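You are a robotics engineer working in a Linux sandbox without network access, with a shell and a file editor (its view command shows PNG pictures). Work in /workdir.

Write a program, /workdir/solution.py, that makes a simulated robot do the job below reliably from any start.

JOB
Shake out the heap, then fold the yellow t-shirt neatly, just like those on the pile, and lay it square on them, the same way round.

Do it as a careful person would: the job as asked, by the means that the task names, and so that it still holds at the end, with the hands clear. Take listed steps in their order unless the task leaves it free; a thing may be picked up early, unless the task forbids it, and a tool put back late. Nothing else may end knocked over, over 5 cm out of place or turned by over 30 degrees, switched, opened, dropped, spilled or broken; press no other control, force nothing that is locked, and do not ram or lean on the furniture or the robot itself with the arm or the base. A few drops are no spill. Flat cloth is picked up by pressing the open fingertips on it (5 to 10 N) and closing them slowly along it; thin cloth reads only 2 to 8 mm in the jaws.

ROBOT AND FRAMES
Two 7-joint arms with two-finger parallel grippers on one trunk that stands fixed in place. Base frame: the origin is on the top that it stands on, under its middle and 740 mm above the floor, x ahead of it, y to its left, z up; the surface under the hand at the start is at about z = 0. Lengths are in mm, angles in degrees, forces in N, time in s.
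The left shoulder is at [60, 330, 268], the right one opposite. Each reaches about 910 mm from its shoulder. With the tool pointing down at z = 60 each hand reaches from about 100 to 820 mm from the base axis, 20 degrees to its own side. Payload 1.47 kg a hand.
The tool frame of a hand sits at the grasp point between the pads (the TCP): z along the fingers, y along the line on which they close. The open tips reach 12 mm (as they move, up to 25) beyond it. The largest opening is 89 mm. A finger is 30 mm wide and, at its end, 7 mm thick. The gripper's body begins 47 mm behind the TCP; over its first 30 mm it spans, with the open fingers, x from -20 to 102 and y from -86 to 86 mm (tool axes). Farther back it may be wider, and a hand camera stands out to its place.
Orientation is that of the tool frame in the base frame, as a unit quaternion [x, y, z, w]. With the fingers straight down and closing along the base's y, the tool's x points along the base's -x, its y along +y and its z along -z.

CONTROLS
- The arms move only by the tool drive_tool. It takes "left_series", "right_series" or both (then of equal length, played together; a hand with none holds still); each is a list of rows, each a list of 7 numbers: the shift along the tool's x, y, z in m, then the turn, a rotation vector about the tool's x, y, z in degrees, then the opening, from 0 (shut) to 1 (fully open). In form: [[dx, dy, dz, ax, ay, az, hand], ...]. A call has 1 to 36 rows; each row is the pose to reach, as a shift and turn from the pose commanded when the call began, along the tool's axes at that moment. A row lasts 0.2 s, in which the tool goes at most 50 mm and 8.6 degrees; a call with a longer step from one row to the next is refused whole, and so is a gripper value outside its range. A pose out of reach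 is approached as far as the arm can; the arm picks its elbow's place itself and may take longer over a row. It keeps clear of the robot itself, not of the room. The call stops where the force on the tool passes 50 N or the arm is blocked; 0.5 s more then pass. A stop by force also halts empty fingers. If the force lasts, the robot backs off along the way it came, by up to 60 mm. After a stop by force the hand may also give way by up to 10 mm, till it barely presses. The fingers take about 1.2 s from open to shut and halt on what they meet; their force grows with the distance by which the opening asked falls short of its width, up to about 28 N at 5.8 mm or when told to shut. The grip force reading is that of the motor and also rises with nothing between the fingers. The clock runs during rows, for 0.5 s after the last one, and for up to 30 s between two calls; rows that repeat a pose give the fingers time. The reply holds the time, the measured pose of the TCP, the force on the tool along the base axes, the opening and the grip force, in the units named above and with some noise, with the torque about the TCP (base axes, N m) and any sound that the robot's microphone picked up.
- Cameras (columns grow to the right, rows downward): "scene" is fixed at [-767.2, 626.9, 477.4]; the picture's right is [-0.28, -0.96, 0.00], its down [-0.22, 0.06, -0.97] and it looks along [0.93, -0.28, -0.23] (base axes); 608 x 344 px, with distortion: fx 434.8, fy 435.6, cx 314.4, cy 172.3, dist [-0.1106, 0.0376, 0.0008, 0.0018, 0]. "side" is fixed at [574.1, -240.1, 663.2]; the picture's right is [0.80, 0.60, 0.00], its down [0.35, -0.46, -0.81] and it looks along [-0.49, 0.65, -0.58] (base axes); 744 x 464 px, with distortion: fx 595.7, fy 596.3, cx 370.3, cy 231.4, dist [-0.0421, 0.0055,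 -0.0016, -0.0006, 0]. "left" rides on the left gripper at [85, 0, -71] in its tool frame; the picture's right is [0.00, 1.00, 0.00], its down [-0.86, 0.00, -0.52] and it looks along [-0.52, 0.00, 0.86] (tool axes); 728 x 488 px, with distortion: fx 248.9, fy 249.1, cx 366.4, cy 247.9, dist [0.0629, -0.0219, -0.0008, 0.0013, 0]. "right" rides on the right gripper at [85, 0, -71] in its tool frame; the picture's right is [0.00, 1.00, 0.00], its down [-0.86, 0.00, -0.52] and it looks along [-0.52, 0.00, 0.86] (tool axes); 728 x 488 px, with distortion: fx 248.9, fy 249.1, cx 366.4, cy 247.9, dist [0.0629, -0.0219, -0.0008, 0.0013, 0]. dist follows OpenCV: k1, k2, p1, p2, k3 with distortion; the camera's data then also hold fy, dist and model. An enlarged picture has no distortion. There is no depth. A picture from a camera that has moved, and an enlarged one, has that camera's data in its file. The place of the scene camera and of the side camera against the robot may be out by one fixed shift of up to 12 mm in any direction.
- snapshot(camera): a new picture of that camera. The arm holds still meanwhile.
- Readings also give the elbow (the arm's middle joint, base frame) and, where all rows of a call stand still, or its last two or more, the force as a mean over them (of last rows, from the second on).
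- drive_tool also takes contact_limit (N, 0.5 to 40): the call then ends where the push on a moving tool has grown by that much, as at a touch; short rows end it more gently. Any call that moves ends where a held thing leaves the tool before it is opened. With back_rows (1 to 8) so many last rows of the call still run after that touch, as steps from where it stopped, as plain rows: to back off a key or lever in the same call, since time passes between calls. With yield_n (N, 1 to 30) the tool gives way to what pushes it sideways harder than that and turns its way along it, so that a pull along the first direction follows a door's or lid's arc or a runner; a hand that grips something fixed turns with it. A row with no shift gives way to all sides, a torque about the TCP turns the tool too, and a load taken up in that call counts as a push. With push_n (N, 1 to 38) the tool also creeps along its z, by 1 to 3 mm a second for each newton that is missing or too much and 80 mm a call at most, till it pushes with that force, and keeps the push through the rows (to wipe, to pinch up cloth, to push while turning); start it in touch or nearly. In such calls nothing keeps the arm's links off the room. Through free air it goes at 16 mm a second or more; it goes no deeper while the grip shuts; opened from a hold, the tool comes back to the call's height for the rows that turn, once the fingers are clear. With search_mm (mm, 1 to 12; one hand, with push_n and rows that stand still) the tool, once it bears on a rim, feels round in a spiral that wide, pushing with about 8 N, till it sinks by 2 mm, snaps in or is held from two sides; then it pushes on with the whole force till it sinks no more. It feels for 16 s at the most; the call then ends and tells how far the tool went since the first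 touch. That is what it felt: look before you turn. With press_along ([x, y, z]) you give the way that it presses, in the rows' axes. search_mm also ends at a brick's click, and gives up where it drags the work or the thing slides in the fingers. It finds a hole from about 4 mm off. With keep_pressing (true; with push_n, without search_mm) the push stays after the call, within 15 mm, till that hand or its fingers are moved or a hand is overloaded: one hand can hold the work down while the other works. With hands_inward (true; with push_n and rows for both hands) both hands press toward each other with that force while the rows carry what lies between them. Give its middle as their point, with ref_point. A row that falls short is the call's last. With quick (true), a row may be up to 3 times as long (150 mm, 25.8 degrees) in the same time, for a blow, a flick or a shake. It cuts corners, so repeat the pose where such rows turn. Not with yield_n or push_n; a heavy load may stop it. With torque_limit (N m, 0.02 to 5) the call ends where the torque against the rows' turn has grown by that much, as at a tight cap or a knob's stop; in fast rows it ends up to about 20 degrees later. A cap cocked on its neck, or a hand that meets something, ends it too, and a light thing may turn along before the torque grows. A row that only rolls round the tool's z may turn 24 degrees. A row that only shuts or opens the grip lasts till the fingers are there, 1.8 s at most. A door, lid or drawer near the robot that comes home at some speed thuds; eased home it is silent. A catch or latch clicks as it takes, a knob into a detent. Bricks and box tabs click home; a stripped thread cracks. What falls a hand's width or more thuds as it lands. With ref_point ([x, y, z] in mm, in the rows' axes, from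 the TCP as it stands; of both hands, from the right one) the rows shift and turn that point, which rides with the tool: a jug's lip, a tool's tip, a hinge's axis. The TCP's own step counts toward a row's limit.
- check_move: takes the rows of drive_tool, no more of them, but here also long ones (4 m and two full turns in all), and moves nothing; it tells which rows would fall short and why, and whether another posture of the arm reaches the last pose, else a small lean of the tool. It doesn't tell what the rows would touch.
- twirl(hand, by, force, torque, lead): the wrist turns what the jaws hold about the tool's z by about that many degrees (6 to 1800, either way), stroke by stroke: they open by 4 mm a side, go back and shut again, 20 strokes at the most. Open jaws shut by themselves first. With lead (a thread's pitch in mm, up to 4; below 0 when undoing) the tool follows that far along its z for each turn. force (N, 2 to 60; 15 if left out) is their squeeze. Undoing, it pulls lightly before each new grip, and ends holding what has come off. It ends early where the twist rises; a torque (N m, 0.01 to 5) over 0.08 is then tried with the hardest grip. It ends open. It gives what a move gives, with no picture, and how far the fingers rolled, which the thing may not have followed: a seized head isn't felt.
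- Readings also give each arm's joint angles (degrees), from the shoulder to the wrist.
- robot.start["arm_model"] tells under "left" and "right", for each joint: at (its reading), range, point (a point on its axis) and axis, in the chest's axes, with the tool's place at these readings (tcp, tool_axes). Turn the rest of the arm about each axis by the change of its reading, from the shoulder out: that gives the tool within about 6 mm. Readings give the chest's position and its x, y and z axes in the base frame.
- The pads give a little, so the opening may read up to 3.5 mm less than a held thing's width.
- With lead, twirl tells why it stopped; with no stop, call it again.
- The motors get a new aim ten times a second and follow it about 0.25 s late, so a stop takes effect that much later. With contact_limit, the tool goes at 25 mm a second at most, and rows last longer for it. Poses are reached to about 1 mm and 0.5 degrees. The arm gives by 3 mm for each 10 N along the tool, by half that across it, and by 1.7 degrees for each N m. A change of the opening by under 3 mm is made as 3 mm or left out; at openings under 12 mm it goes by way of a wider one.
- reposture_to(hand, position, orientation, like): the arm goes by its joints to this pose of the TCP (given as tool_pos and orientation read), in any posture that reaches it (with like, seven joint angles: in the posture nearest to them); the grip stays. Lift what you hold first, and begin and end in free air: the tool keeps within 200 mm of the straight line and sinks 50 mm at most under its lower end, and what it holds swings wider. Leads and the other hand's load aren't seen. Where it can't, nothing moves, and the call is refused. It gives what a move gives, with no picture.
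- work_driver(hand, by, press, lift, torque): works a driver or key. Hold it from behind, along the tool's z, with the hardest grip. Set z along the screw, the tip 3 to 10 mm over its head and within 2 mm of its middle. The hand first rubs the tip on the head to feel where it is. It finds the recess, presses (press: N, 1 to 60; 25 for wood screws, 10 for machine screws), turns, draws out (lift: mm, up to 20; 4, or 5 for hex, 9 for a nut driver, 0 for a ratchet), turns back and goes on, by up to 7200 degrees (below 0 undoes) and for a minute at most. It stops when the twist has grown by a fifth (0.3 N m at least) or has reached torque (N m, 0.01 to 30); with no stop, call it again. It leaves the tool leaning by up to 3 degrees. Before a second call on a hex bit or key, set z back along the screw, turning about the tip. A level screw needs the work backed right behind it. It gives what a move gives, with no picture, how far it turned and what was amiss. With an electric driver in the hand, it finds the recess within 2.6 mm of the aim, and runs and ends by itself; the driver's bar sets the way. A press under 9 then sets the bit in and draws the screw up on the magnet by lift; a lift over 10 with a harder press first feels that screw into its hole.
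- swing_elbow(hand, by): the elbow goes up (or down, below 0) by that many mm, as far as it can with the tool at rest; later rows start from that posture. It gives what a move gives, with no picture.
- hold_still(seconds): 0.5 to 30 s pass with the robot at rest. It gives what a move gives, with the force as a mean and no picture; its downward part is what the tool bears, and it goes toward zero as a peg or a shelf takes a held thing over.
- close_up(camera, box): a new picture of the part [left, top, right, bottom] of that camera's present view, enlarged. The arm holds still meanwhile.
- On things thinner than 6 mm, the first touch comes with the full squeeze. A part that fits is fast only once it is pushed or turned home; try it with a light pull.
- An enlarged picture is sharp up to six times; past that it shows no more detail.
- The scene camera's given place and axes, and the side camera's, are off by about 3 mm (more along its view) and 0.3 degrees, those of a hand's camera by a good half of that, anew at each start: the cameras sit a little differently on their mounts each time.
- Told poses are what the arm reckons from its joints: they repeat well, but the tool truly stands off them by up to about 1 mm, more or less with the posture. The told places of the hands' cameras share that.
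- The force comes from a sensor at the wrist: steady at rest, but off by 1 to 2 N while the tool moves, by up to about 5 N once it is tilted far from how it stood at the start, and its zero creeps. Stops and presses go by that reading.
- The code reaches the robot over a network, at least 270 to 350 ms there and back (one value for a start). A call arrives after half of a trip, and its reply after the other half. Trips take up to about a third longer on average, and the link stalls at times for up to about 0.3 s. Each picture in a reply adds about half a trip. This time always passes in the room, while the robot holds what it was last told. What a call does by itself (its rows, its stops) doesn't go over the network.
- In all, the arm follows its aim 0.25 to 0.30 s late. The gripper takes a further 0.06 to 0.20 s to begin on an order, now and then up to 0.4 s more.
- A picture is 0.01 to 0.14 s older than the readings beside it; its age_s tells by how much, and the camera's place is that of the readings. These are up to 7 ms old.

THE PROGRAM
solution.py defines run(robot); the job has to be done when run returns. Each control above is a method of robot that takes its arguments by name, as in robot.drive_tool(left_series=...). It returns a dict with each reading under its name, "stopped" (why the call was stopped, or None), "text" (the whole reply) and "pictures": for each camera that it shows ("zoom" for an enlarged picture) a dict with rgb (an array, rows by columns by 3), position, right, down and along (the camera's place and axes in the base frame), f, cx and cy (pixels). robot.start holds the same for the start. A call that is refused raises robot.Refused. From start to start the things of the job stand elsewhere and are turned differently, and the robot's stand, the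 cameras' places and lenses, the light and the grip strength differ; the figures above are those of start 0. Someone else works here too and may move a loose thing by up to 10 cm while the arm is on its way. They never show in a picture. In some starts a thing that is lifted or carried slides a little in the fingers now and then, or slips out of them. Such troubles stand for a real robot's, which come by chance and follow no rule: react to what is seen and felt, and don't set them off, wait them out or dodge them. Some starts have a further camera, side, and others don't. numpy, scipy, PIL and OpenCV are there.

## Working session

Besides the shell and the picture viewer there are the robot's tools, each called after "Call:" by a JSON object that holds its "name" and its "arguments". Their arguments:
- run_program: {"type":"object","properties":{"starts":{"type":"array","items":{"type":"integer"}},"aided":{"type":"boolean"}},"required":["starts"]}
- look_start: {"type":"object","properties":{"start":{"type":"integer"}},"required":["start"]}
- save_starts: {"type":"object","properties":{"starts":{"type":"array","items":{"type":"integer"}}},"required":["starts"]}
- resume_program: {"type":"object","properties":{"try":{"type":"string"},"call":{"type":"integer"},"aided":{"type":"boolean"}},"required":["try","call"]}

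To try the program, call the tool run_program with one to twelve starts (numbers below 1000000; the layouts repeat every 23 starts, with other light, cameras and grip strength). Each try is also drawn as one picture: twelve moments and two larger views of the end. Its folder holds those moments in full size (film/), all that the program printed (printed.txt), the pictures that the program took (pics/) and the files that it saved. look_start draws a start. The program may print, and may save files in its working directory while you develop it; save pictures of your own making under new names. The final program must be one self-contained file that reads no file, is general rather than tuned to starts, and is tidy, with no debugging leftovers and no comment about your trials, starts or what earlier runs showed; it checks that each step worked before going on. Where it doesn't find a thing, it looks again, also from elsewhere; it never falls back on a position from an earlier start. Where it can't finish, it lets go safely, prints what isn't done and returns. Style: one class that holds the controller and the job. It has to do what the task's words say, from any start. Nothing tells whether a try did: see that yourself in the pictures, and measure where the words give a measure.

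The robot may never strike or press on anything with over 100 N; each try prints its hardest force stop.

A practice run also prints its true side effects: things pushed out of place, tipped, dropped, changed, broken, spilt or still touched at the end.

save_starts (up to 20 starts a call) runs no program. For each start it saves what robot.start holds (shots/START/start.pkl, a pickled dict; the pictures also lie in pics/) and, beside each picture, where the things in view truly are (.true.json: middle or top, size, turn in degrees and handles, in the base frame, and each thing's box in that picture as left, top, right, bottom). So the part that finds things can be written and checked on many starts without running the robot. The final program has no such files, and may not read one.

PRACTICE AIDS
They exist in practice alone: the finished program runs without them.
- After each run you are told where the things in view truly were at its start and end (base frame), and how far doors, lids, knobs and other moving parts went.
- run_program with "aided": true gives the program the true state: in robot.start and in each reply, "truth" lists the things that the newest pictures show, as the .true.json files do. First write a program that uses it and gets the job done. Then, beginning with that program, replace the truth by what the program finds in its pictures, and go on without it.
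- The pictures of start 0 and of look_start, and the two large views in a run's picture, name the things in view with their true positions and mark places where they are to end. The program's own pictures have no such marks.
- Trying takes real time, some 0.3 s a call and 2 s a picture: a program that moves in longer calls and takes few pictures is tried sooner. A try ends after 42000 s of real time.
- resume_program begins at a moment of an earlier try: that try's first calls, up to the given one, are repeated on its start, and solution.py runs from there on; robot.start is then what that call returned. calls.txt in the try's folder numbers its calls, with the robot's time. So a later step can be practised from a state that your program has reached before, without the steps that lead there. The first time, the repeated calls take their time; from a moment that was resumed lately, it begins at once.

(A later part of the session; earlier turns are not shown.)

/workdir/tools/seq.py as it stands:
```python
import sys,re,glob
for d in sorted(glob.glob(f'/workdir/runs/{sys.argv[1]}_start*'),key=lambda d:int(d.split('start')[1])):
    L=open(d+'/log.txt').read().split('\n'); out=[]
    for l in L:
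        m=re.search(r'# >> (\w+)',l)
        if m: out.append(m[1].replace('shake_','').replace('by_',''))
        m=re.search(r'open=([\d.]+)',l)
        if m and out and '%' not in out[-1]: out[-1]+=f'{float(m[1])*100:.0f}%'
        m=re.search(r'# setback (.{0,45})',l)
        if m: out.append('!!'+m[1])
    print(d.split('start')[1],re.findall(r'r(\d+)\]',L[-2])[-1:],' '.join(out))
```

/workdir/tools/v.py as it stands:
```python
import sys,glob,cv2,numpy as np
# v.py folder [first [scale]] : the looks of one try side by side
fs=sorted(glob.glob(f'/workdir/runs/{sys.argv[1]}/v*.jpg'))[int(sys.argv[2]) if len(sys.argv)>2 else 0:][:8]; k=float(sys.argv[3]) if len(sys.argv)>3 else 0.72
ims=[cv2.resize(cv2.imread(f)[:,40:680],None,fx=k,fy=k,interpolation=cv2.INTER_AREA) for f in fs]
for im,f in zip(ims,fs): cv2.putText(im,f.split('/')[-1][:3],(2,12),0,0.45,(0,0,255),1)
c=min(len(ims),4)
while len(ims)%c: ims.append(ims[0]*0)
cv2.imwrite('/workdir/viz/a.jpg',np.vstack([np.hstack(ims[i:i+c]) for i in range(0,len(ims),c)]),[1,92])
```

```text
truly, at the start (base frame, mm): yellow t-shirt middle [266.0, 172.0, 28.0], its own corners (two of the hem, then the upper outer ends) [[201.0, 181.0, 2.0], [242.0, 99.0, 2.0], [276.0, 76.0, 1.0], [210.0, 247.0, 1.0]], the middle of its top edge [368.0, 167.0, 2.0], 20% lying open; address label middle [495.0, -10.0, 75.0], turned -90.0 degrees; label feeder middle [521.0, -10.0, 38.0], turned -90.0 degrees; folded yellow t-shirt middle [365.0, 474.0, 31.0], turned -89.0 degrees; brown carton left top flap middle [382.0, -175.0, 8.0], turned to 0.0 degrees (shut 90.0, open 0.0); folded yellow t-shirt middle [371.0, 474.0, 10.0], turned -89.0 degrees; brown carton front top flap middle [386.0, -205.0, 2.0], turned to 0.0 degrees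 (shut 90.0, open 0.0); brown carton left wall middle [295.0, -175.0, 8.0], turned to 2.0 degrees (shut 90.0, open 0.0); brown carton middle [295.0, -205.0, 2.0], turned -90.0 degrees; brown carton left bottom flap middle [207.0, -175.0, 8.0], turned to 0.0 degrees (shut 90.0, open 0.0); brown carton front bottom flap middle [204.0, -205.0, 2.0], turned to 0.0 degrees (shut 90.0, open 0.0)
truly, at the end (base frame, mm): yellow t-shirt middle [335.0, 211.0, 9.0], its own corners (two of the hem, then the upper outer ends) [[253.0, 3.0, 2.0], [467.0, 52.0, 4.0], [553.0, 317.0, 1.0], [137.0, 265.0, 10.0]], the middle of its top edge [338.0, 345.0, 2.0], 69% lying open; brown carton back top flap middle [386.0, -365.0, 11.0], turned to 0.0 degrees (shut 90.0, open 0.0); brown carton back wall middle [295.0, -365.0, 11.0], turned to 178.0 degrees (shut 90.0, open 0.0); brown carton front top flap middle [386.0, -205.0, 2.0], turned to 0.0 degrees (shut 90.0, open 0.0); brown carton middle [295.0, -205.0, 2.0], turned -90.0 degrees; brown carton left top flap middle [382.0, -175.0, 8.0], turned to 0.0 degrees (shut 90.0, open 0.0); brown carton left wall middle [295.0, -175.0, 8.0], turned to 2.0 degrees (shut 90.0, open 0.0); brown carton back bottom flap middle [204.0, -365.0, 11.0], turned to 0.0 degrees (shut 90.0, open 0.0); brown carton front bottom flap middle [204.0, -205.0, 2.0], turned to 0.0 degrees (shut 90.0, open 0.0); brown carton left bottom flap middle [207.0, -175.0, 8.0], turned to 0.0 degrees (shut 90.0, open 0.0); address label middle [495.0, -10.0, 75.0], turned -90.0 degrees; label feeder middle [521.0, -10.0, 38.0], turned -90.0 degrees
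truly, parts that move: brown carton left top flap turns from 90 (shut) to 0 (open) degrees: 0 at the start, 0 to 0 on the way, 0 at the end; brown carton front top flap turns from 90 (shut) to 0 (open) degrees: 0 at the start, 0 to 0 on the way, 0 at the end; brown carton left wall turns from 90 (shut) to 0 (open) degrees: 2 at the start, 2 to 2 on the way, 2 at the end; brown carton left bottom flap turns from 90 (shut) to 0 (open) degrees: 0 at the start, 0 to 0 on the way, 0 at the end; brown carton front bottom flap turns from 90 (shut) to 0 (open) degrees: 0 at the start, 0 to 0 on the way, 0 at the end; brown carton back top flap turns from 90 (shut) to 0 (open) degrees: 0 at the start, 0 to 0 on the way, 0 at the end; brown carton back wall turns from 90 (shut) to 0 (open) degrees: 178 at the start, 178 to 178 on the way, 178 at the end; brown carton back bottom flap turns from 90 (shut) to 0 (open) degrees: 0 at the start, 0 to 0 on the way, 0 at the end
Setback: the cloth slipped from the right hand.
Setback: the shirt is not folded like those on the pile.
KeyError: 'cap'

start 14: the program ran to its end; ended at 497 s after 202 calls; force stops 0; side effects: none; picture: runs/042_start14/film.png
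truly, at the start (base frame, mm): yellow t-shirt middle [220.0, 157.0, 28.0], its own corners (two of the hem, then the upper outer ends) [[159.0, 181.0, 2.0], [178.0, 92.0, 2.0], [206.0, 61.0, 1.0], [184.0, 243.0, 1.0]], the middle of its top edge [317.0, 126.0, 2.0], 20% lying open; folded yellow t-shirt middle [251.0, 435.0, 31.0], turned -96.0 degrees; folded yellow t-shirt middle [255.0, 429.0, 10.0], turned -96.0 degrees; brown carton back top flap middle [386.0, -415.0, 11.0], turned to 0.0 degrees (shut 90.0, open 0.0); brown carton front top flap middle [386.0, -255.0, 2.0], turned to 0.0 degrees (shut 90.0, open 0.0); brown carton left top flap middle [382.0, -225.0, 8.0], turned to 0.0 degrees (shut 90.0, open 0.0); address label middle [495.0, -60.0, 75.0], turned -90.0 degrees; label feeder middle [521.0, -60.0, 38.0], turned -90.0 degrees; brown carton back wall middle [295.0, -415.0, 11.0], turned to 178.0 degrees (shut 90.0, open 0.0); brown carton middle [295.0, -255.0, 2.0], turned -90.0 degrees; brown carton left wall middle [295.0, -225.0, 8.0], turned to 2.0 degrees (shut 90.0, open 0.0)
truly, at the end (base frame, mm): yellow t-shirt middle [322.0, 194.0, 9.0], its own corners (two of the hem, then the upper outer ends) [[290.0, -75.0, 19.0], [363.0, 178.0, 16.0], [258.0, 257.0, 9.0], [525.0, 133.0, 1.0]], the middle of its top edge [405.0, 356.0, 2.0], 56% lying open; brown carton left top flap middle [382.0, -225.0, 8.0], turned to 0.0 degrees (shut 90.0, open 0.0); brown carton front top flap middle [386.0, -255.0, 2.0], turned to 0.0 degrees (shut 90.0, open 0.0); brown carton left wall middle [295.0, -225.0, 8.0], turned to 2.0 degrees (shut 90.0, open 0.0); brown carton middle [295.0, -255.0, 2.0], turned -90.0 degrees; brown carton back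 top flap middle [386.0, -415.0, 11.0], turned to 0.0 degrees (shut 90.0, open 0.0); brown carton back wall middle [295.0, -415.0, 11.0], turned to 178.0 degrees (shut 90.0, open 0.0); brown carton left bottom flap middle [208.0, -225.0, 8.0], turned to 0.0 degrees (shut 90.0, open 0.0); brown carton front bottom flap middle [204.0, -255.0, 2.0], turned to 0.0 degrees (shut 90.0, open 0.0); brown carton back bottom flap middle [204.0, -415.0, 11.0], turned to 0.0 degrees (shut 90.0, open 0.0); address label middle [495.0, -60.0, 75.0], turned -90.0 degrees; label feeder middle [521.0, -60.0, 38.0], turned -90.0 degrees
truly, parts that move: brown carton back top flap turns from 90 (shut) to 0 (open) degrees: 0 at the start, 0 to 0 on the way, 0 at the end; brown carton front top flap turns from 90 (shut) to 0 (open) degrees: 0 at the start, 0 to 0 on the way, 0 at the end; brown carton left top flap turns from 90 (shut) to 0 (open) degrees: 0 at the start, 0 to 0 on the way, 0 at the end; brown carton back wall turns from 90 (shut) to 0 (open) degrees: 178 at the start, 178 to 178 on the way, 178 at the end; brown carton left wall turns from 90 (shut) to 0 (open) degrees: 2 at the start, 2 to 2 on the way, 2 at the end; brown carton left bottom flap turns from 90 (shut) to 0 (open) degrees: 0 at the start, 0 to 0 on the way, 0 at the end; brown carton front bottom flap turns from 90 (shut) to 0 (open) degrees: 0 at the start, 0 to 0 on the way, 0 at the end; brown carton back bottom flap turns from 90 (shut) to 0 (open) degrees: 0 at the start, 0 to 0 on the way, 0 at the end
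KeyError: 'cap'

start 3: the program ran to its end; ended at 566 s after 242 calls; force stops 0; side effects: none; picture: runs/042_start3/film.png
truly, at the start (base frame, mm): yellow t-shirt middle [260.0, 105.0, 28.0], its own corners (two of the hem, then the upper outer ends) [[195.0, 114.0, 2.0], [235.0, 31.0, 2.0], [269.0, 9.0, 1.0], [204.0, 180.0, 1.0]], the middle of its top edge [362.0, 98.0, 2.0], 20% lying open; address label middle [495.0, -110.0, 75.0], turned -90.0 degrees; label feeder middle [521.0, -110.0, 38.0], turned -90.0 degrees; folded yellow t-shirt middle [277.0, 376.0, 31.0], turned -85.0 degrees; folded yellow t-shirt middle [284.0, 379.0, 10.0], turned -85.0 degrees; brown carton left top flap middle [382.0, -275.0, 8.0], turned to 0.0 degrees (shut 90.0, open 0.0); brown carton left wall middle [295.0, -275.0, 8.0], turned to 2.0 degrees (shut 90.0, open 0.0); brown carton front top flap middle [386.0, -305.0, 2.0], turned to 0.0 degrees (shut 90.0, open 0.0)
truly, at the end (base frame, mm): yellow t-shirt middle [382.0, 111.0, 6.0], its own corners (two of the hem, then the upper outer ends) [[623.0, 232.0, 14.0], [568.0, -11.0, 6.0], [261.0, -94.0, 1.0], [382.0, 267.0, 35.0]], the middle of its top edge [192.0, 147.0, 5.0], 84% lying open; brown carton left top flap middle [382.0, -275.0, 8.0], turned to 0.0 degrees (shut 90.0, open 0.0); brown carton left wall middle [295.0, -275.0, 8.0], turned to 2.0 degrees (shut 90.0, open 0.0); brown carton front top flap middle [386.0, -305.0, 2.0], turned to 0.0 degrees (shut 90.0, open 0.0); brown carton middle [295.0, -305.0, 2.0], turned -90.0 degrees; address label middle [495.0, -110.0, 75.0], turned -90.0 degrees; brown carton left bottom flap middle [208.0, -275.0, 8.0], turned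 to 0.0 degrees (shut 90.0, open 0.0); brown carton front bottom flap middle [204.0, -305.0, 2.0], turned to 0.0 degrees (shut 90.0, open 0.0); brown carton back top flap middle [386.0, -465.0, 11.0], turned to 0.0 degrees (shut 90.0, open 0.0); brown carton back wall middle [295.0, -465.0, 11.0], turned to 178.0 degrees (shut 90.0, open 0.0); brown carton back bottom flap middle [204.0, -465.0, 11.0], turned to 0.0 degrees (shut 90.0, open 0.0); label feeder middle [521.0, -110.0, 38.0], turned -90.0 degrees
truly, parts that move: brown carton left top flap turns from 90 (shut) to 0 (open) degrees: 0 at the start, 0 to 0 on the way, 0 at the end; brown carton left wall turns from 90 (shut) to 0 (open) degrees: 2 at the start, 2 to 2 on the way, 2 at the end; brown carton front top flap turns from 90 (shut) to 0 (open) degrees: 0 at the start, 0 to 0 on the way, 0 at the end; brown carton left bottom flap turns from 90 (shut) to 0 (open) degrees: 0 at the start, 0 to 0 on the way, 0 at the end; brown carton front bottom flap turns from 90 (shut) to 0 (open) degrees: 0 at the start, 0 to 0 on the way, 0 at the end; brown carton back top flap turns from 90 (shut) to 0 (open) degrees: 0 at the start, 0 to 0 on the way, 0 at the end; brown carton back wall turns from 90 (shut) to 0 (open) degrees: 178 at the start, 178 to 178 on the way, 178 at the end; brown carton back bottom flap turns from 90 (shut) to 0 (open) degrees: 0 at the start, 0 to 0 on the way, 0 at the end
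Setback: the cloth slipped from the left hand.
Setback: the cloth slipped from the left hand.
Setback: the shirt is not folded like those on the pile.
KeyError: 'cap'

start 9: the program ran to its end; ended at 554 s after 237 calls; force stops 0; side effects: none; picture: runs/042_start9/film.png
truly, at the start (base frame, mm): yellow t-shirt middle [260.0, 129.0, 28.0], its own corners (two of the hem, then the upper outer ends) [[203.0, 163.0, 2.0], [208.0, 71.0, 2.0], [231.0, 37.0, 1.0], [238.0, 220.0, 1.0]], the middle of its top edge [351.0, 83.0, 2.0], 20% lying open; address label middle [495.0, -110.0, 75.0], turned -90.0 degrees; folded yellow t-shirt middle [325.0, 374.0, 31.0], turned -83.0 degrees; folded yellow t-shirt middle [332.0, 378.0, 10.0], turned -83.0 degrees; label feeder middle [521.0, -110.0, 38.0], turned -90.0 degrees; brown carton left top flap middle [382.0, -275.0, 8.0], turned to 0.0 degrees (shut 90.0, open 0.0); brown carton left wall middle [295.0, -275.0, 8.0], turned to 2.0 degrees (shut 90.0, open 0.0)
truly, at the end (base frame, mm): yellow t-shirt middle [321.0, 117.0, 8.0], its own corners (two of the hem, then the upper outer ends) [[506.0, 267.0, 2.0], [496.0, 29.0, 7.0], [280.0, -41.0, 14.0], [343.0, 180.0, 25.0]], the middle of its top edge [149.0, 166.0, 7.0], 70% lying open; brown carton left top flap middle [382.0, -275.0, 8.0], turned to 0.0 degrees (shut 90.0, open 0.0); brown carton left wall middle [295.0, -275.0, 8.0], turned to 2.0 degrees (shut 90.0, open 0.0); brown carton front top flap middle [386.0, -305.0, 2.0], turned to 0.0 degrees (shut 90.0, open 0.0); brown carton middle [295.0, -305.0, 2.0], turned -90.0 degrees; address label middle [495.0, -110.0, 75.0], turned -90.0 degrees; brown carton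 left bottom flap middle [207.0, -275.0, 8.0], turned to 0.0 degrees (shut 90.0, open 0.0); brown carton front bottom flap middle [204.0, -305.0, 2.0], turned to 0.0 degrees (shut 90.0, open 0.0); brown carton back top flap middle [386.0, -465.0, 11.0], turned to 0.0 degrees (shut 90.0, open 0.0); brown carton back wall middle [295.0, -465.0, 11.0], turned to 178.0 degrees (shut 90.0, open 0.0); brown carton back bottom flap middle [203.0, -465.0, 11.0], turned to 0.0 degrees (shut 90.0, open 0.0); label feeder middle [521.0, -110.0, 38.0], turned -90.0 degrees
truly, parts that move: brown carton left top flap turns from 90 (shut) to 0 (open) degrees: 0 at the start, 0 to 0 on the way, 0 at the end; brown carton left wall turns from 90 (shut) to 0 (open) degrees: 2 at the start, 2 to 2 on the way, 2 at the end; brown carton front top flap turns from 90 (shut) to 0 (open) degrees: 0 at the start, 0 to 0 on the way, 0 at the end; brown carton left bottom flap turns from 90 (shut) to 0 (open) degrees: 0 at the start, 0 to 0 on the way, 0 at the end; brown carton front bottom flap turns from 90 (shut) to 0 (open) degrees: 0 at the start, 0 to 0 on the way, 0 at the end; brown carton back top flap turns from 90 (shut) to 0 (open) degrees: 0 at the start, 0 to 0 on the way, 0 at the end; brown carton back wall turns from 90 (shut) to 0 (open) degrees: 178 at the start, 178 to 178 on the way, 178 at the end; brown carton back bottom flap turns from 90 (shut) to 0 (open) degrees: 0 at the start, 0 to 0 on the way, 0 at the end
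Setback: the shirt is not folded like those on the pile.
KeyError: 'cap'

start 12: the program ran to its end; ended at 529 s after 225 calls; force stops 1, the hardest at 55 N; side effects: none; picture: runs/042_start12/film.png
truly, at the start (base frame, mm): yellow t-shirt middle [233.0, 98.0, 28.0], its own corners (two of the hem, then the upper outer ends) [[170.0, 114.0, 2.0], [200.0, 28.0, 2.0], [232.0, 1.0, 1.0], [187.0, 179.0, 1.0]], the middle of its top edge [333.0, 80.0, 2.0], 20% lying open; folded yellow t-shirt middle [371.0, 363.0, 31.0], turned -82.0 degrees; address label middle [495.0, -110.0, 75.0], turned -90.0 degrees; folded yellow t-shirt middle [377.0, 368.0, 10.0], turned -82.0 degrees; label feeder middle [521.0, -110.0, 38.0], turned -90.0 degrees; brown carton left top flap middle [382.0, -275.0, 8.0], turned to 0.0 degrees (shut 90.0, open 0.0)
truly, at the end (base frame, mm): yellow t-shirt middle [373.0, 83.0, 6.0], its own corners (two of the hem, then the upper outer ends) [[627.0, 4.0, 2.0], [539.0, 295.0, 2.0], [232.0, 236.0, 1.0], [346.0, -103.0, 1.0]], the middle of its top edge [183.0, 23.0, 2.0], 89% lying open; brown carton left top flap middle [382.0, -275.0, 8.0], turned to 0.0 degrees (shut 90.0, open 0.0); brown carton left wall middle [295.0, -275.0, 8.0], turned to 2.0 degrees (shut 90.0, open 0.0); brown carton front top flap middle [386.0, -305.0, 2.0], turned to -0.0 degrees (shut 90.0, open 0.0); brown carton middle [295.0, -305.0, 2.0], turned -90.0 degrees; address label middle [495.0, -110.0, 75.0], turned -90.0 degrees; brown carton left bottom flap middle [207.0, -275.0, 8.0], turned to 0.0 degrees (shut 90.0, open 0.0); brown carton front bottom flap middle [204.0, -305.0, 2.0], turned to -0.0 degrees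 (shut 90.0, open 0.0); brown carton back top flap middle [386.0, -465.0, 11.0], turned to 0.0 degrees (shut 90.0, open 0.0); brown carton back wall middle [295.0, -465.0, 11.0], turned to 178.0 degrees (shut 90.0, open 0.0); brown carton back bottom flap middle [203.0, -465.0, 11.0], turned to 0.0 degrees (shut 90.0, open 0.0); label feeder middle [521.0, -110.0, 38.0], turned -90.0 degrees
truly, parts that move: brown carton left top flap turns from 90 (shut) to 0 (open) degrees: 0 at the start, 0 to 0 on the way, 0 at the end; brown carton left wall turns from 90 (shut) to 0 (open) degrees: 2 at the start, 2 to 2 on the way, 2 at the end; brown carton front top flap turns from 90 (shut) to 0 (open) degrees: 0 at the start, 0 to 0 on the way, -0 at the end; brown carton left bottom flap turns from 90 (shut) to 0 (open) degrees: 0 at the start, 0 to 0 on the way, 0 at the end; brown carton front bottom flap turns from 90 (shut) to 0 (open) degrees: 0 at the start, 0 to 0 on the way, -0 at the end; brown carton back top flap turns from 90 (shut) to 0 (open) degrees: 0 at the start, 0 to 0 on the way, 0 at the end; brown carton back wall turns from 90 (shut) to 0 (open) degrees: 178 at the start, 178 to 178 on the way, 178 at the end; brown carton back bottom flap turns from 90 (shut) to 0 (open) degrees: 0 at the start, 0 to 0 on the way, 0 at the end
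Setback: no room for the left hand.
Setback: stopped in row 2 (left hand): the arm was blocked (forearm on something outside); the commanded pose is now the measured one.
Setback: stopped in row 2 (left hand): the arm was blocked; the commanded pose is now the measured one.
Setback: stopped in row 2 (left hand): the arm was blocked; the commanded pose is now the measured one.
Setback: the fingers closed on nothing.
Setback: stopped in row 20 (right hand): the force on the tool passed its limit at 55 N (the readings are from after the stop) (hand on the other arm); the commanded pose is now the measured one.
KeyError: 'cap'

start 19: the program ran to its end; ended at 552 s after 232 calls; force stops 0; side effects: none; picture: runs/042_start19/film.png
truly, at the start (base frame, mm): yellow t-shirt middle [341.0, 138.0, 28.0], its own corners (two of the hem, then the upper outer ends) [[282.0, 166.0, 2.0], [295.0, 75.0, 2.0], [321.0, 43.0, 1.0], [312.0, 226.0, 1.0]], the middle of its top edge [436.0, 100.0, 2.0], 20% lying open; address label middle [495.0, -110.0, 75.0], turned -90.0 degrees; folded yellow t-shirt middle [367.0, 390.0, 31.0], turned -88.0 degrees; label feeder middle [521.0, -110.0, 38.0], turned -90.0 degrees; folded yellow t-shirt middle [374.0, 390.0, 10.0], turned -88.0 degrees; brown carton left top flap middle [382.0, -275.0, 8.0], turned to 0.0 degrees (shut 90.0, open 0.0); brown carton left wall middle [295.0, -275.0, 8.0], turned to 2.0 degrees (shut 90.0, open 0.0)
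truly, at the end (base frame, mm): yellow t-shirt middle [448.0, 89.0, 8.0], its own corners (two of the hem, then the upper outer ends) [[609.0, 290.0, 6.0], [651.0, 41.0, 25.0], [356.0, -49.0, 19.0], [337.0, 232.0, 1.0]], the middle of its top edge [271.0, 10.0, 2.0], 71% lying open; brown carton left top flap middle [382.0, -275.0, 8.0], turned to 0.0 degrees (shut 90.0, open 0.0); brown carton left wall middle [295.0, -275.0, 8.0], turned to 2.0 degrees (shut 90.0, open 0.0); brown carton front top flap middle [386.0, -305.0, 2.0], turned to 0.0 degrees (shut 90.0, open 0.0); brown carton middle [295.0, -305.0, 2.0], turned -90.0 degrees; address label middle [495.0, -110.0, 75.0], turned -90.0 degrees; brown carton left bottom flap middle [207.0, -275.0, 8.0], turned to 0.0 degrees (shut 90.0, open 0.0); brown carton front bottom flap middle [204.0, -305.0, 2.0], turned to 0.0 degrees (shut 90.0, open 0.0); brown carton back top flap middle [386.0, -465.0, 11.0], turned to 0.0 degrees (shut 90.0, open 0.0); brown carton back wall middle [295.0, -465.0, 11.0], turned to 178.0 degrees (shut 90.0, open 0.0); brown carton back bottom flap middle [203.0, -465.0, 11.0], turned to 0.0 degrees (shut 90.0, open 0.0); label feeder middle [521.0, -110.0, 38.0], turned -90.0 degrees
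truly, parts that move: brown carton left top flap turns from 90 (shut) to 0 (open) degrees: 0 at the start, 0 to 0 on the way, 0 at the end; brown carton left wall turns from 90 (shut) to 0 (open) degrees: 2 at the start, 2 to 2 on the way, 2 at the end; brown carton front top flap turns from 90 (shut) to 0 (open) degrees: 0 at the start, 0 to 0 on the way, 0 at the end; brown carton left bottom flap turns from 90 (shut) to 0 (open) degrees: 0 at the start, 0 to 0 on the way, 0 at the end; brown carton front bottom flap turns from 90 (shut) to 0 (open) degrees: 0 at the start, 0 to 0 on the way, 0 at the end; brown carton back top flap turns from 90 (shut) to 0 (open) degrees: 0 at the start, 0 to 0 on the way, 0 at the end; brown carton back wall turns from 90 (shut) to 0 (open) degrees: 178 at the start, 178 to 178 on the way, 178 at the end; brown carton back bottom flap turns from 90 (shut) to 0 (open) degrees: 0 at the start, 0 to 0 on the way, 0 at the end
Setback: a side did not fold in straight.
KeyError: 'cap'
```

```bash
cd /workdir && python3 tools/seq.py 042; cat tools/rows.py; cat tools/s.sh
```

```text
0 ['8358'] heap30% pair50% pair !!stopped in row 2 (left hand): the arm was blo set_down50% corner !!no room for the left hand  set_down50% corner20% corner30% pair60% pair50% hem90% turn_over80% fold_side80% !!a side did not fold in straight  set_down80% hem80% pair90% fold_side70% fold_side60% pat fold_in_half30% !!the shirt is not folded like those on the pil set_down30%
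1 ['8404'] heap30% pair60% pair40% hem70% pair80% hem90% pair90% pair90% pair90% hem70% hem80% pair80% hem90%
2 ['8352'] heap30% corner40% pair !!the cloth slipped from the right hand  set_down30% pair50% hem80% pair60% hem90% fold_side70% fold_side60% pat fold_in_half30% !!the folded shirt does not show its print  set_down30% corner30% corner20% corner20%
3 ['8554'] heap30% pair !!the cloth slipped from the left hand  set_down30% pair !!the cloth slipped from the left hand  set_down30% pair50% pair80% hem90% fold_side70% fold_side60% pat fold_in_half30% !!the shirt is not folded like those on the pil set_down30% corner20% corner40% hem70% pair80%
4 ['8473'] heap30% corner30% corner30% pair40% pair80% pair60% hem90% fold_side70% fold_side50% pat fold_in_half30% !!the shirt is not folded like those on the pil set_down30% corner20% corner20% corner20% corner20%
5 ['8363'] heap30% corner30% pair50% pair80% pair80% hem80% turn_over70% hem90% pair !!the cloth slipped from the right hand  set_down30% corner40% corner40% corner40% pair60%
7 ['8450'] heap30% pair40% pair !!the cloth slipped from the right hand  set_down30% pair60% pair80% pair80% pair60% hem90% fold_side80% fold_side60% pat fold_in_half30% !!the shirt is not folded like those on the pil set_down30% corner30% pair70%
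9 ['8407'] heap30% corner40% pair50% pair80% hem90% fold_side70% fold_side60% pat fold_in_half30% !!the shirt is not folded like those on the pil set_down30% corner30% pair40% corner30% corner40% corner40% pair70%
10 ['8453'] heap30% corner40% pair80% pair50% hem70% pair !!the cloth slipped from the left hand  set_down set_down30% pair50% pair80% hem !!stopped in row 3 (left hand): the arm was blo set_down80% pair50% pair80% hem80%
12 ['8303'] heap30% pair40% pair80% hem !!no room for the left hand  set_down80% pair !!stopped in row 2 (left hand): the arm was blo set_down set_down set_down60% hem !!the fingers closed on nothing  set_down40% pair50% hem !!stopped in row 20 (right hand): the force on  set_down40% pair50% hem70% pair60% hem90%
14 ['8269'] heap30% corner30% pair50% pair80% pair60% hem80% turn_over70% hem70% hem80% corner40% corner30% pair60%
19 ['8414'] heap30% corner40% pair80% pair50% hem80% pair60% pair80% hem80% pair80% pair80% pair60% hem80% fold_side70% !!a side did not fold in straight  set_down70%
import sys,glob,cv2,numpy as np
# rows.py run starts [first [cols [width]]]
run=sys.argv[1]; first=int(sys.argv[3]) if len(sys.argv)>3 else 2; cols=int(sys.argv[4]) if len(sys.argv)>4 else 7; w=int(sys.argv[5]) if len(sys.argv)>5 else 270; rows=[]
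for s in sys.argv[2].split(','):
    fs=sorted(glob.glob(f'/workdir/runs/{run}_start{s}/v*.jpg')); fs=fs[first:][:cols] if first>=0 else fs[first:]; ims=[]
    for f in fs:
        im=cv2.imread(f); im=im[:,40:680]; im=cv2.resize(im,(w,int(w*630/640)),interpolation=cv2.INTER_AREA); cv2.putText(im,s+' '+f.split('/')[-1][:3],(2,12),0,0.45,(0,0,255),1); ims.append(im)
    while len(ims)<cols: ims.append(np.zeros((int(w*630/640),w,3),np.uint8))
    rows.append(np.hstack(ims))
cv2.imwrite('/workdir/viz/a.jpg',np.vstack(rows),[1,92])
#!/bin/sh
# s.sh folder firstlook firstshot count : looks and shots in one picture
cd /workdir; grep -E "# (strip|package|hem|setback|flat|placed|edges)|Error|Setback" runs/$1/log.txt | cut -c1-220; python3 tools/v.py $1 ${2:-0} 0.76
python3 - $1 ${3:-0} ${4:-20} <<'P'
import sys,glob,cv2,numpy as np
a=cv2.imread('viz/a.jpg'); fs=sorted(glob.glob(f'runs/{sys.argv[1]}/f*.jpg'))[int(sys.argv[2]):][:int(sys.argv[3])]
if fs:
    ims=[cv2.convertScaleAbs(cv2.resize(cv2.imread(f),None,fx=.82,fy=.82,interpolation=cv2.INTER_AREA),alpha=1.3) for f in fs]
    while len(ims)%6: ims.append(ims[0]*0)
    b=np.vstack([np.hstack(ims[i:i+6]) for i in range(0,len(ims),6)]); w=max(a.shape[1],b.shape[1])
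    cv2.imwrite('viz/a.jpg',np.vstack([np.pad(x,((0,0),(0,w-x.shape[1]),(0,0))) for x in (a,b)]),[1,92])
P
```

```bash
cd /workdir && for s in 0 4 2 7 3 9 19; do echo == $s; grep -E '# (edges|strip|hem|package|placed|setback)|>> fold_side' runs/042_start$s/log.txt | cut -c1-220; done
```

```text
== 0
[46 109s r1596] # setback stopped in row 2 (left hand): the arm was blocked (arm near the other arm); the commanded pose is now the measured one 
[55 124s r1609] # setback no room for the left hand 
[157 365s r5344] # >> fold_side 
[171 394s r5623] # edges side=-1.0 edge=[102,116,118,122,127,110,113,121,127,130,133,131,127,128]
[171 394s r5623] # setback a side did not fold in straight 
[213 496s r7040] # >> fold_side 
[227 526s r7326] # edges side=-1.0 edge=[102,103,105,106,109,109,109,108,106,104,101,98,95,91]
[227 526s r7326] # >> fold_side 
[241 556s r7658] # edges side=1.0 edge=[90,96,100,102,104,107,107,106,103,100,96,91,90,90]
[241 556s r7658] # strip low=-11.1 high=420.5 left=[84,92,100,102,105,107,106,103,97,91,90,90] right=[-101,-103,-105,-107,-108,-109,-108,-106,-102,-99,-94,-89]
[257 600s r8156] # hem u=278.6
[267 619s r8351] # package frame=[339,313,24] size=[219,273] mark=[-19,-15,-3] fill=79.9 model=[-23,2]
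[267 619s r8351] # setback the shirt is not folded like those on the pile 
== 4
[120 287s r4755] # >> fold_side 
[134 316s r5076] # edges side=-1.0 edge=[93,89,88,86,85,86,86,87,88,88,86,85,84,78]
[134 316s r5076] # >> fold_side 
[148 346s r5423] # edges side=1.0 edge=[81,91,87,90,87,92,94,95,96,95,94,93,91,90]
[148 346s r5423] # strip low=4.4 high=434.1 left=[68,91,84,85,92,95,96,95,94,93,91,89] right=[-93,-89,-87,-86,-87,-88,-89,-89,-87,-86,-82,-78]
[164 386s r6006] # hem u=289.2
[174 406s r6314] # package frame=[428,324,14] size=[218,234] mark=[-17,-20,-1] fill=82.7 model=[-23,2]
[174 406s r6314] # setback the shirt is not folded like those on the pile 
== 2
[45 114s r1793] # setback the cloth slipped from the right hand 
[128 320s r5166] # >> fold_side 
[142 350s r5476] # edges side=-1.0 edge=[108,107,105,104,102,100,100,101,102,102,101,100,99,97]
[142 350s r5476] # >> fold_side 
[156 381s r5818] # edges side=1.0 edge=[104,103,100,98,96,97,97,98,97,95,91,88,87,85]
[156 381s r5818] # strip low=1.3 high=440.8 left=[105,102,99,96,97,98,97,95,91,88,86,82] right=[-108,-108,-106,-104,-102,-102,-104,-104,-104,-103,-101,-100]
[172 425s r6430] # hem u=290.5
[182 447s r6704] # setback the folded shirt does not show its print 
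== 7
[48 120s r1868] # setback the cloth slipped from the right hand 
[149 374s r5667] # >> fold_side 
[163 403s r5953] # edges side=-1.0 edge=[103,103,100,100,100,102,103,104,104,105,104,103,101,98]
[163 403s r5953] # >> fold_side 
[177 435s r6238] # edges side=1.0 edge=[87,92,91,92,92,94,96,97,98,97,95,91,91,89]
[177 435s r6238] # strip low=-3.9 high=437.9 left=[85,92,91,92,94,96,97,98,95,91,90,88] right=[-102,-103,-100,-100,-101,-103,-105,-105,-105,-104,-103,-80]
[193 478s r6791] # hem u=278.3
[203 499s r7061] # package frame=[404,197,23] size=[218,233] mark=[-16,-13,-3] fill=83.7 model=[-23,1]
[203 499s r7061] # setback the shirt is not folded like those on the pile 
== 3
[32 75s r1199] # setback the cloth slipped from the left hand 
[54 129s r2174] # setback the cloth slipped from the left hand 
[120 286s r4731] # >> fold_side 
[134 314s r5031] # edges side=-1.0 edge=[99,103,105,104,104,106,107,109,109,109,109,108,107,104]
[134 314s r5031] # >> fold_side 
[148 341s r5310] # edges side=1.0 edge=[93,93,94,94,95,97,97,98,98,96,94,90,89,88]
[148 341s r5310] # strip low=-2.2 high=439.0 left=[92,93,94,94,97,97,98,97,94,90,89,88] right=[-100,-107,-109,-108,-109,-111,-112,-112,-111,-111,-109,-104]
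[164 380s r5837] # hem u=279.8
[174 401s r6147] # package frame=[396,83,19] size=[210,256] mark=[-23,-17,-16] fill=83.3 model=[-23,1]
[174 401s r6147] # setback the shirt is not folded like those on the pile 
== 9
[90 225s r3475] # >> fold_side 
[104 252s r3789] # edges side=-1.0 edge=[104,97,92,92,92,93,94,93,92,94,102,109,105,102]
[104 252s r3789] # >> fold_side 
[118 279s r4091] # edges side=1.0 edge=[102,101,97,93,91,92,94,94,94,94,93,91,89,94]
[118 279s r4091] # strip low=3.2 high=428.9 left=[103,101,96,91,92,94,94,94,93,91,93,94] right=[-105,-98,-94,-94,-95,-95,-94,-93,-103,-109,-106,-97]
[134 320s r4623] # hem u=271.8
[144 339s r4916] # package frame=[404,80,13] size=[208,220] mark=[-24,2,-1] fill=88.9 model=[-23,2]
[144 339s r4916] # setback the shirt is not folded like those on the pile 
== 19
[211 510s r8188] # >> fold_side 
[225 541s r8407] # edges side=-1.0 edge=[105,110,114,116,113,110,110,111,113,113,112,111,107,95]
[225 541s r8407] # setback a side did not fold in straight 
```

```bash
cd /workdir && cat > tools/foldrows.py <<'E'
import sys,re,cv2,numpy as np
# foldrows.py run s1,s2 : the look before the first fold_side and the 3 after, last fold attempt that got furthest
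run=sys.argv[1]; w=int(sys.argv[3]) if len(sys.argv)>3 else 400; rows=[]
for s in sys.argv[2].split(','):
    L=open(f'/workdir/runs/{run}_start{s}/log.txt').read().split('\n'); looks=[]; marks=[]
    for l in L:
        m=re.search(r'# look (v\d+_look)',l)
        if m: looks.append(m.group(1))
        if '>> fold_in_half' in l: marks.append(len(looks))
    for k in marks:
        ims=[]
        for t in looks[k-3:k+1]:
            im=cv2.imread(f'/workdir/runs/{run}_start{s}/{t}.jpg')[20:600,110:690]; im=cv2.resize(im,(w,w),interpolation=cv2.INTER_AREA); cv2.putText(im,s+' '+t[:3],(2,12),0,0.45,(0,0,255),1); ims.append(im)
        while len(ims)<4: ims.append(ims[0]*0)
        rows.append(np.hstack(ims))
cv2.imwrite('/workdir/viz/a.jpg',np.vstack(rows),[1,92])
E
python3 tools/foldrows.py 042 0,4,2 470; cp viz/a.jpg viz/b.jpg; python3 tools/foldrows.py 042 7,3,9 470
```

```text
(no output)
```

View /workdir/viz/b.jpg

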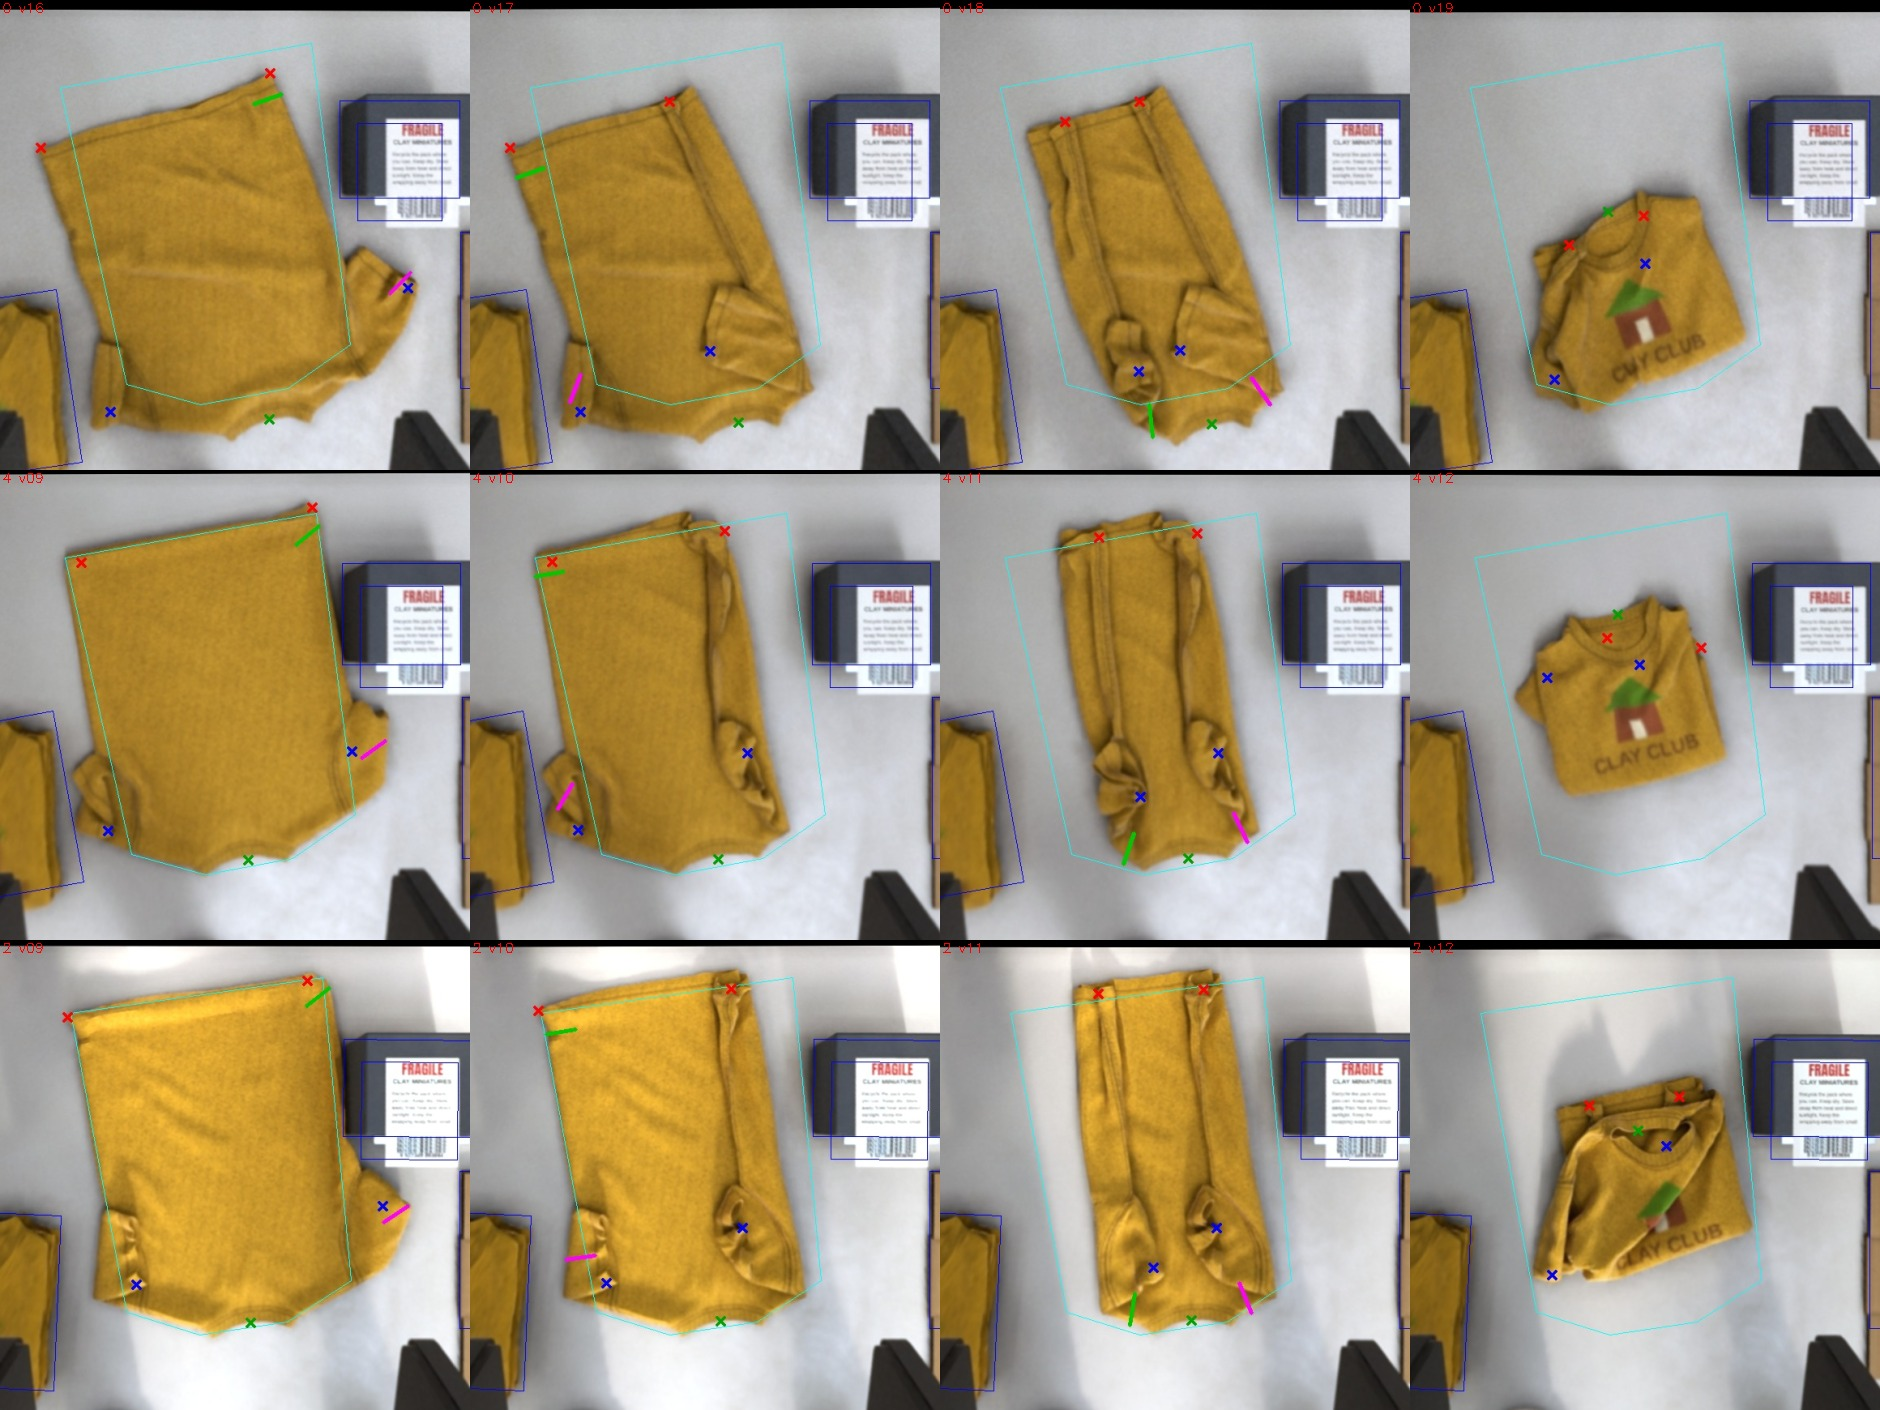

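View /workdir/viz/a.jpg

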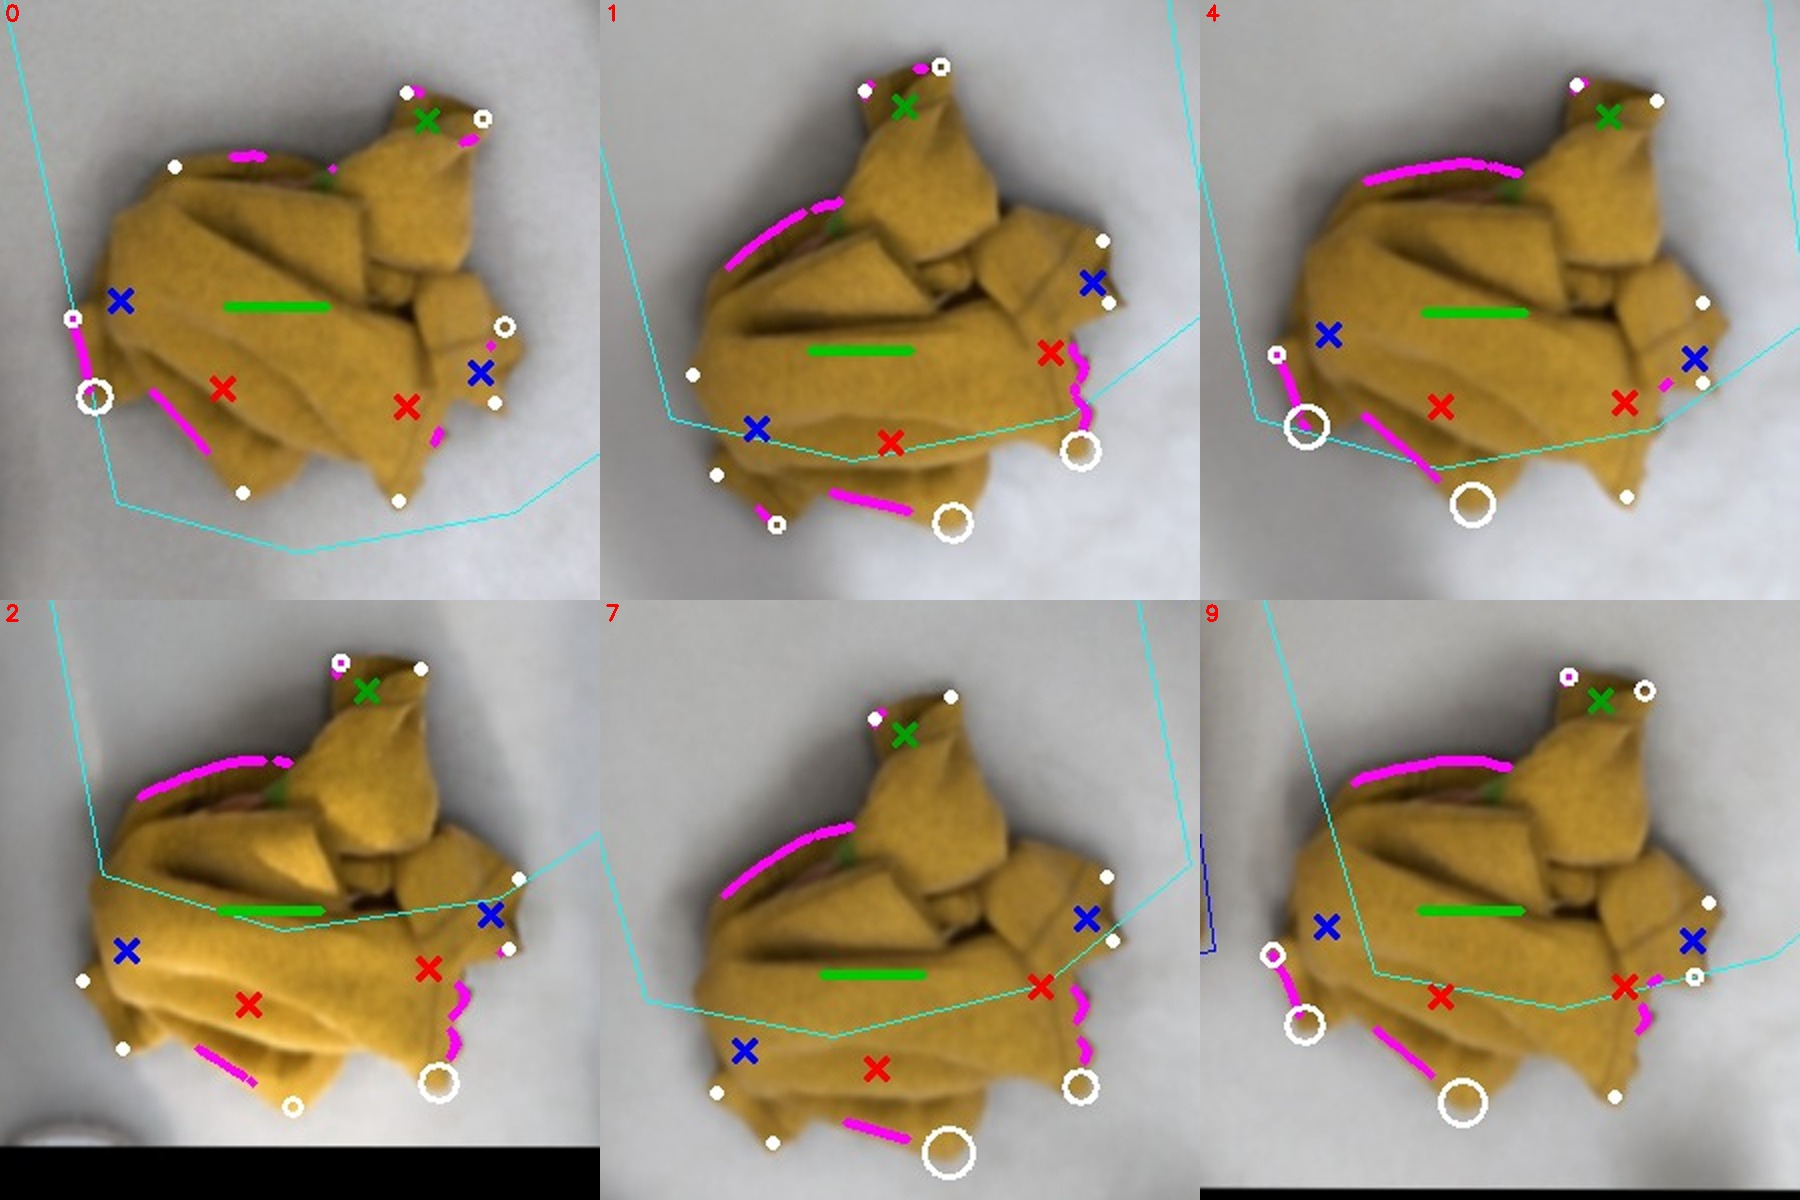

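```bash
cd /workdir && ls runs/042_start0 | head -40 | tr '\n' ' '; python3 - <<'E'
import cv2,numpy as np,pickle,re
ims=[]
for s in (0,1,4,2,7,9):
    im=cv2.imread(f'runs/042_start{s}/v02_look.jpg')
    m=((im[...,0]<0.5*im[...,1].astype(float))&(im[...,1]>40)).astype(np.uint8); m[:,:150]=0; m[:,560:]=0
    n,l,st,c=cv2.connectedComponentsWithStats(m); k=1+st[1:,4].argmax(); x,y=c[k].astype(int)
    im=np.pad(im,((160,160),(160,160),(0,0)))[y+10:y+310,x+10:x+310]
    im=cv2.resize(im,None,fx=2,fy=2,interpolation=cv2.INTER_CUBIC); cv2.putText(im,str(s),(5,20),0,0.7,(0,0,255),2); ims.append(im)
cv2.imwrite('viz/a.jpg',np.vstack([np.hstack(ims[:3]),np.hstack(ims[3:])]),[1,92])
E
```

```text
calls.txt film film.png log.txt pics printed.txt solution.py v01_pile.jpg v02_look.jpg v02_look.pkl v03_look.jpg v03_look.pkl v04_look.jpg v04_look.pkl v05_look.jpg v05_look.pkl v06_look.jpg v06_look.pkl v07_look.jpg v07_look.pkl v08_look.jpg v08_look.pkl v09_look.jpg v09_look.pkl v10_look.jpg v10_look.pkl v11_look.jpg v11_look.pkl v12_look.jpg v12_look.pkl v13_look.jpg v13_look.pkl v14_look.jpg v14_look.pkl v15_look.jpg v15_look.pkl v16_look.jpg v16_look.pkl v17_look.jpg v17_look.pkl 
```

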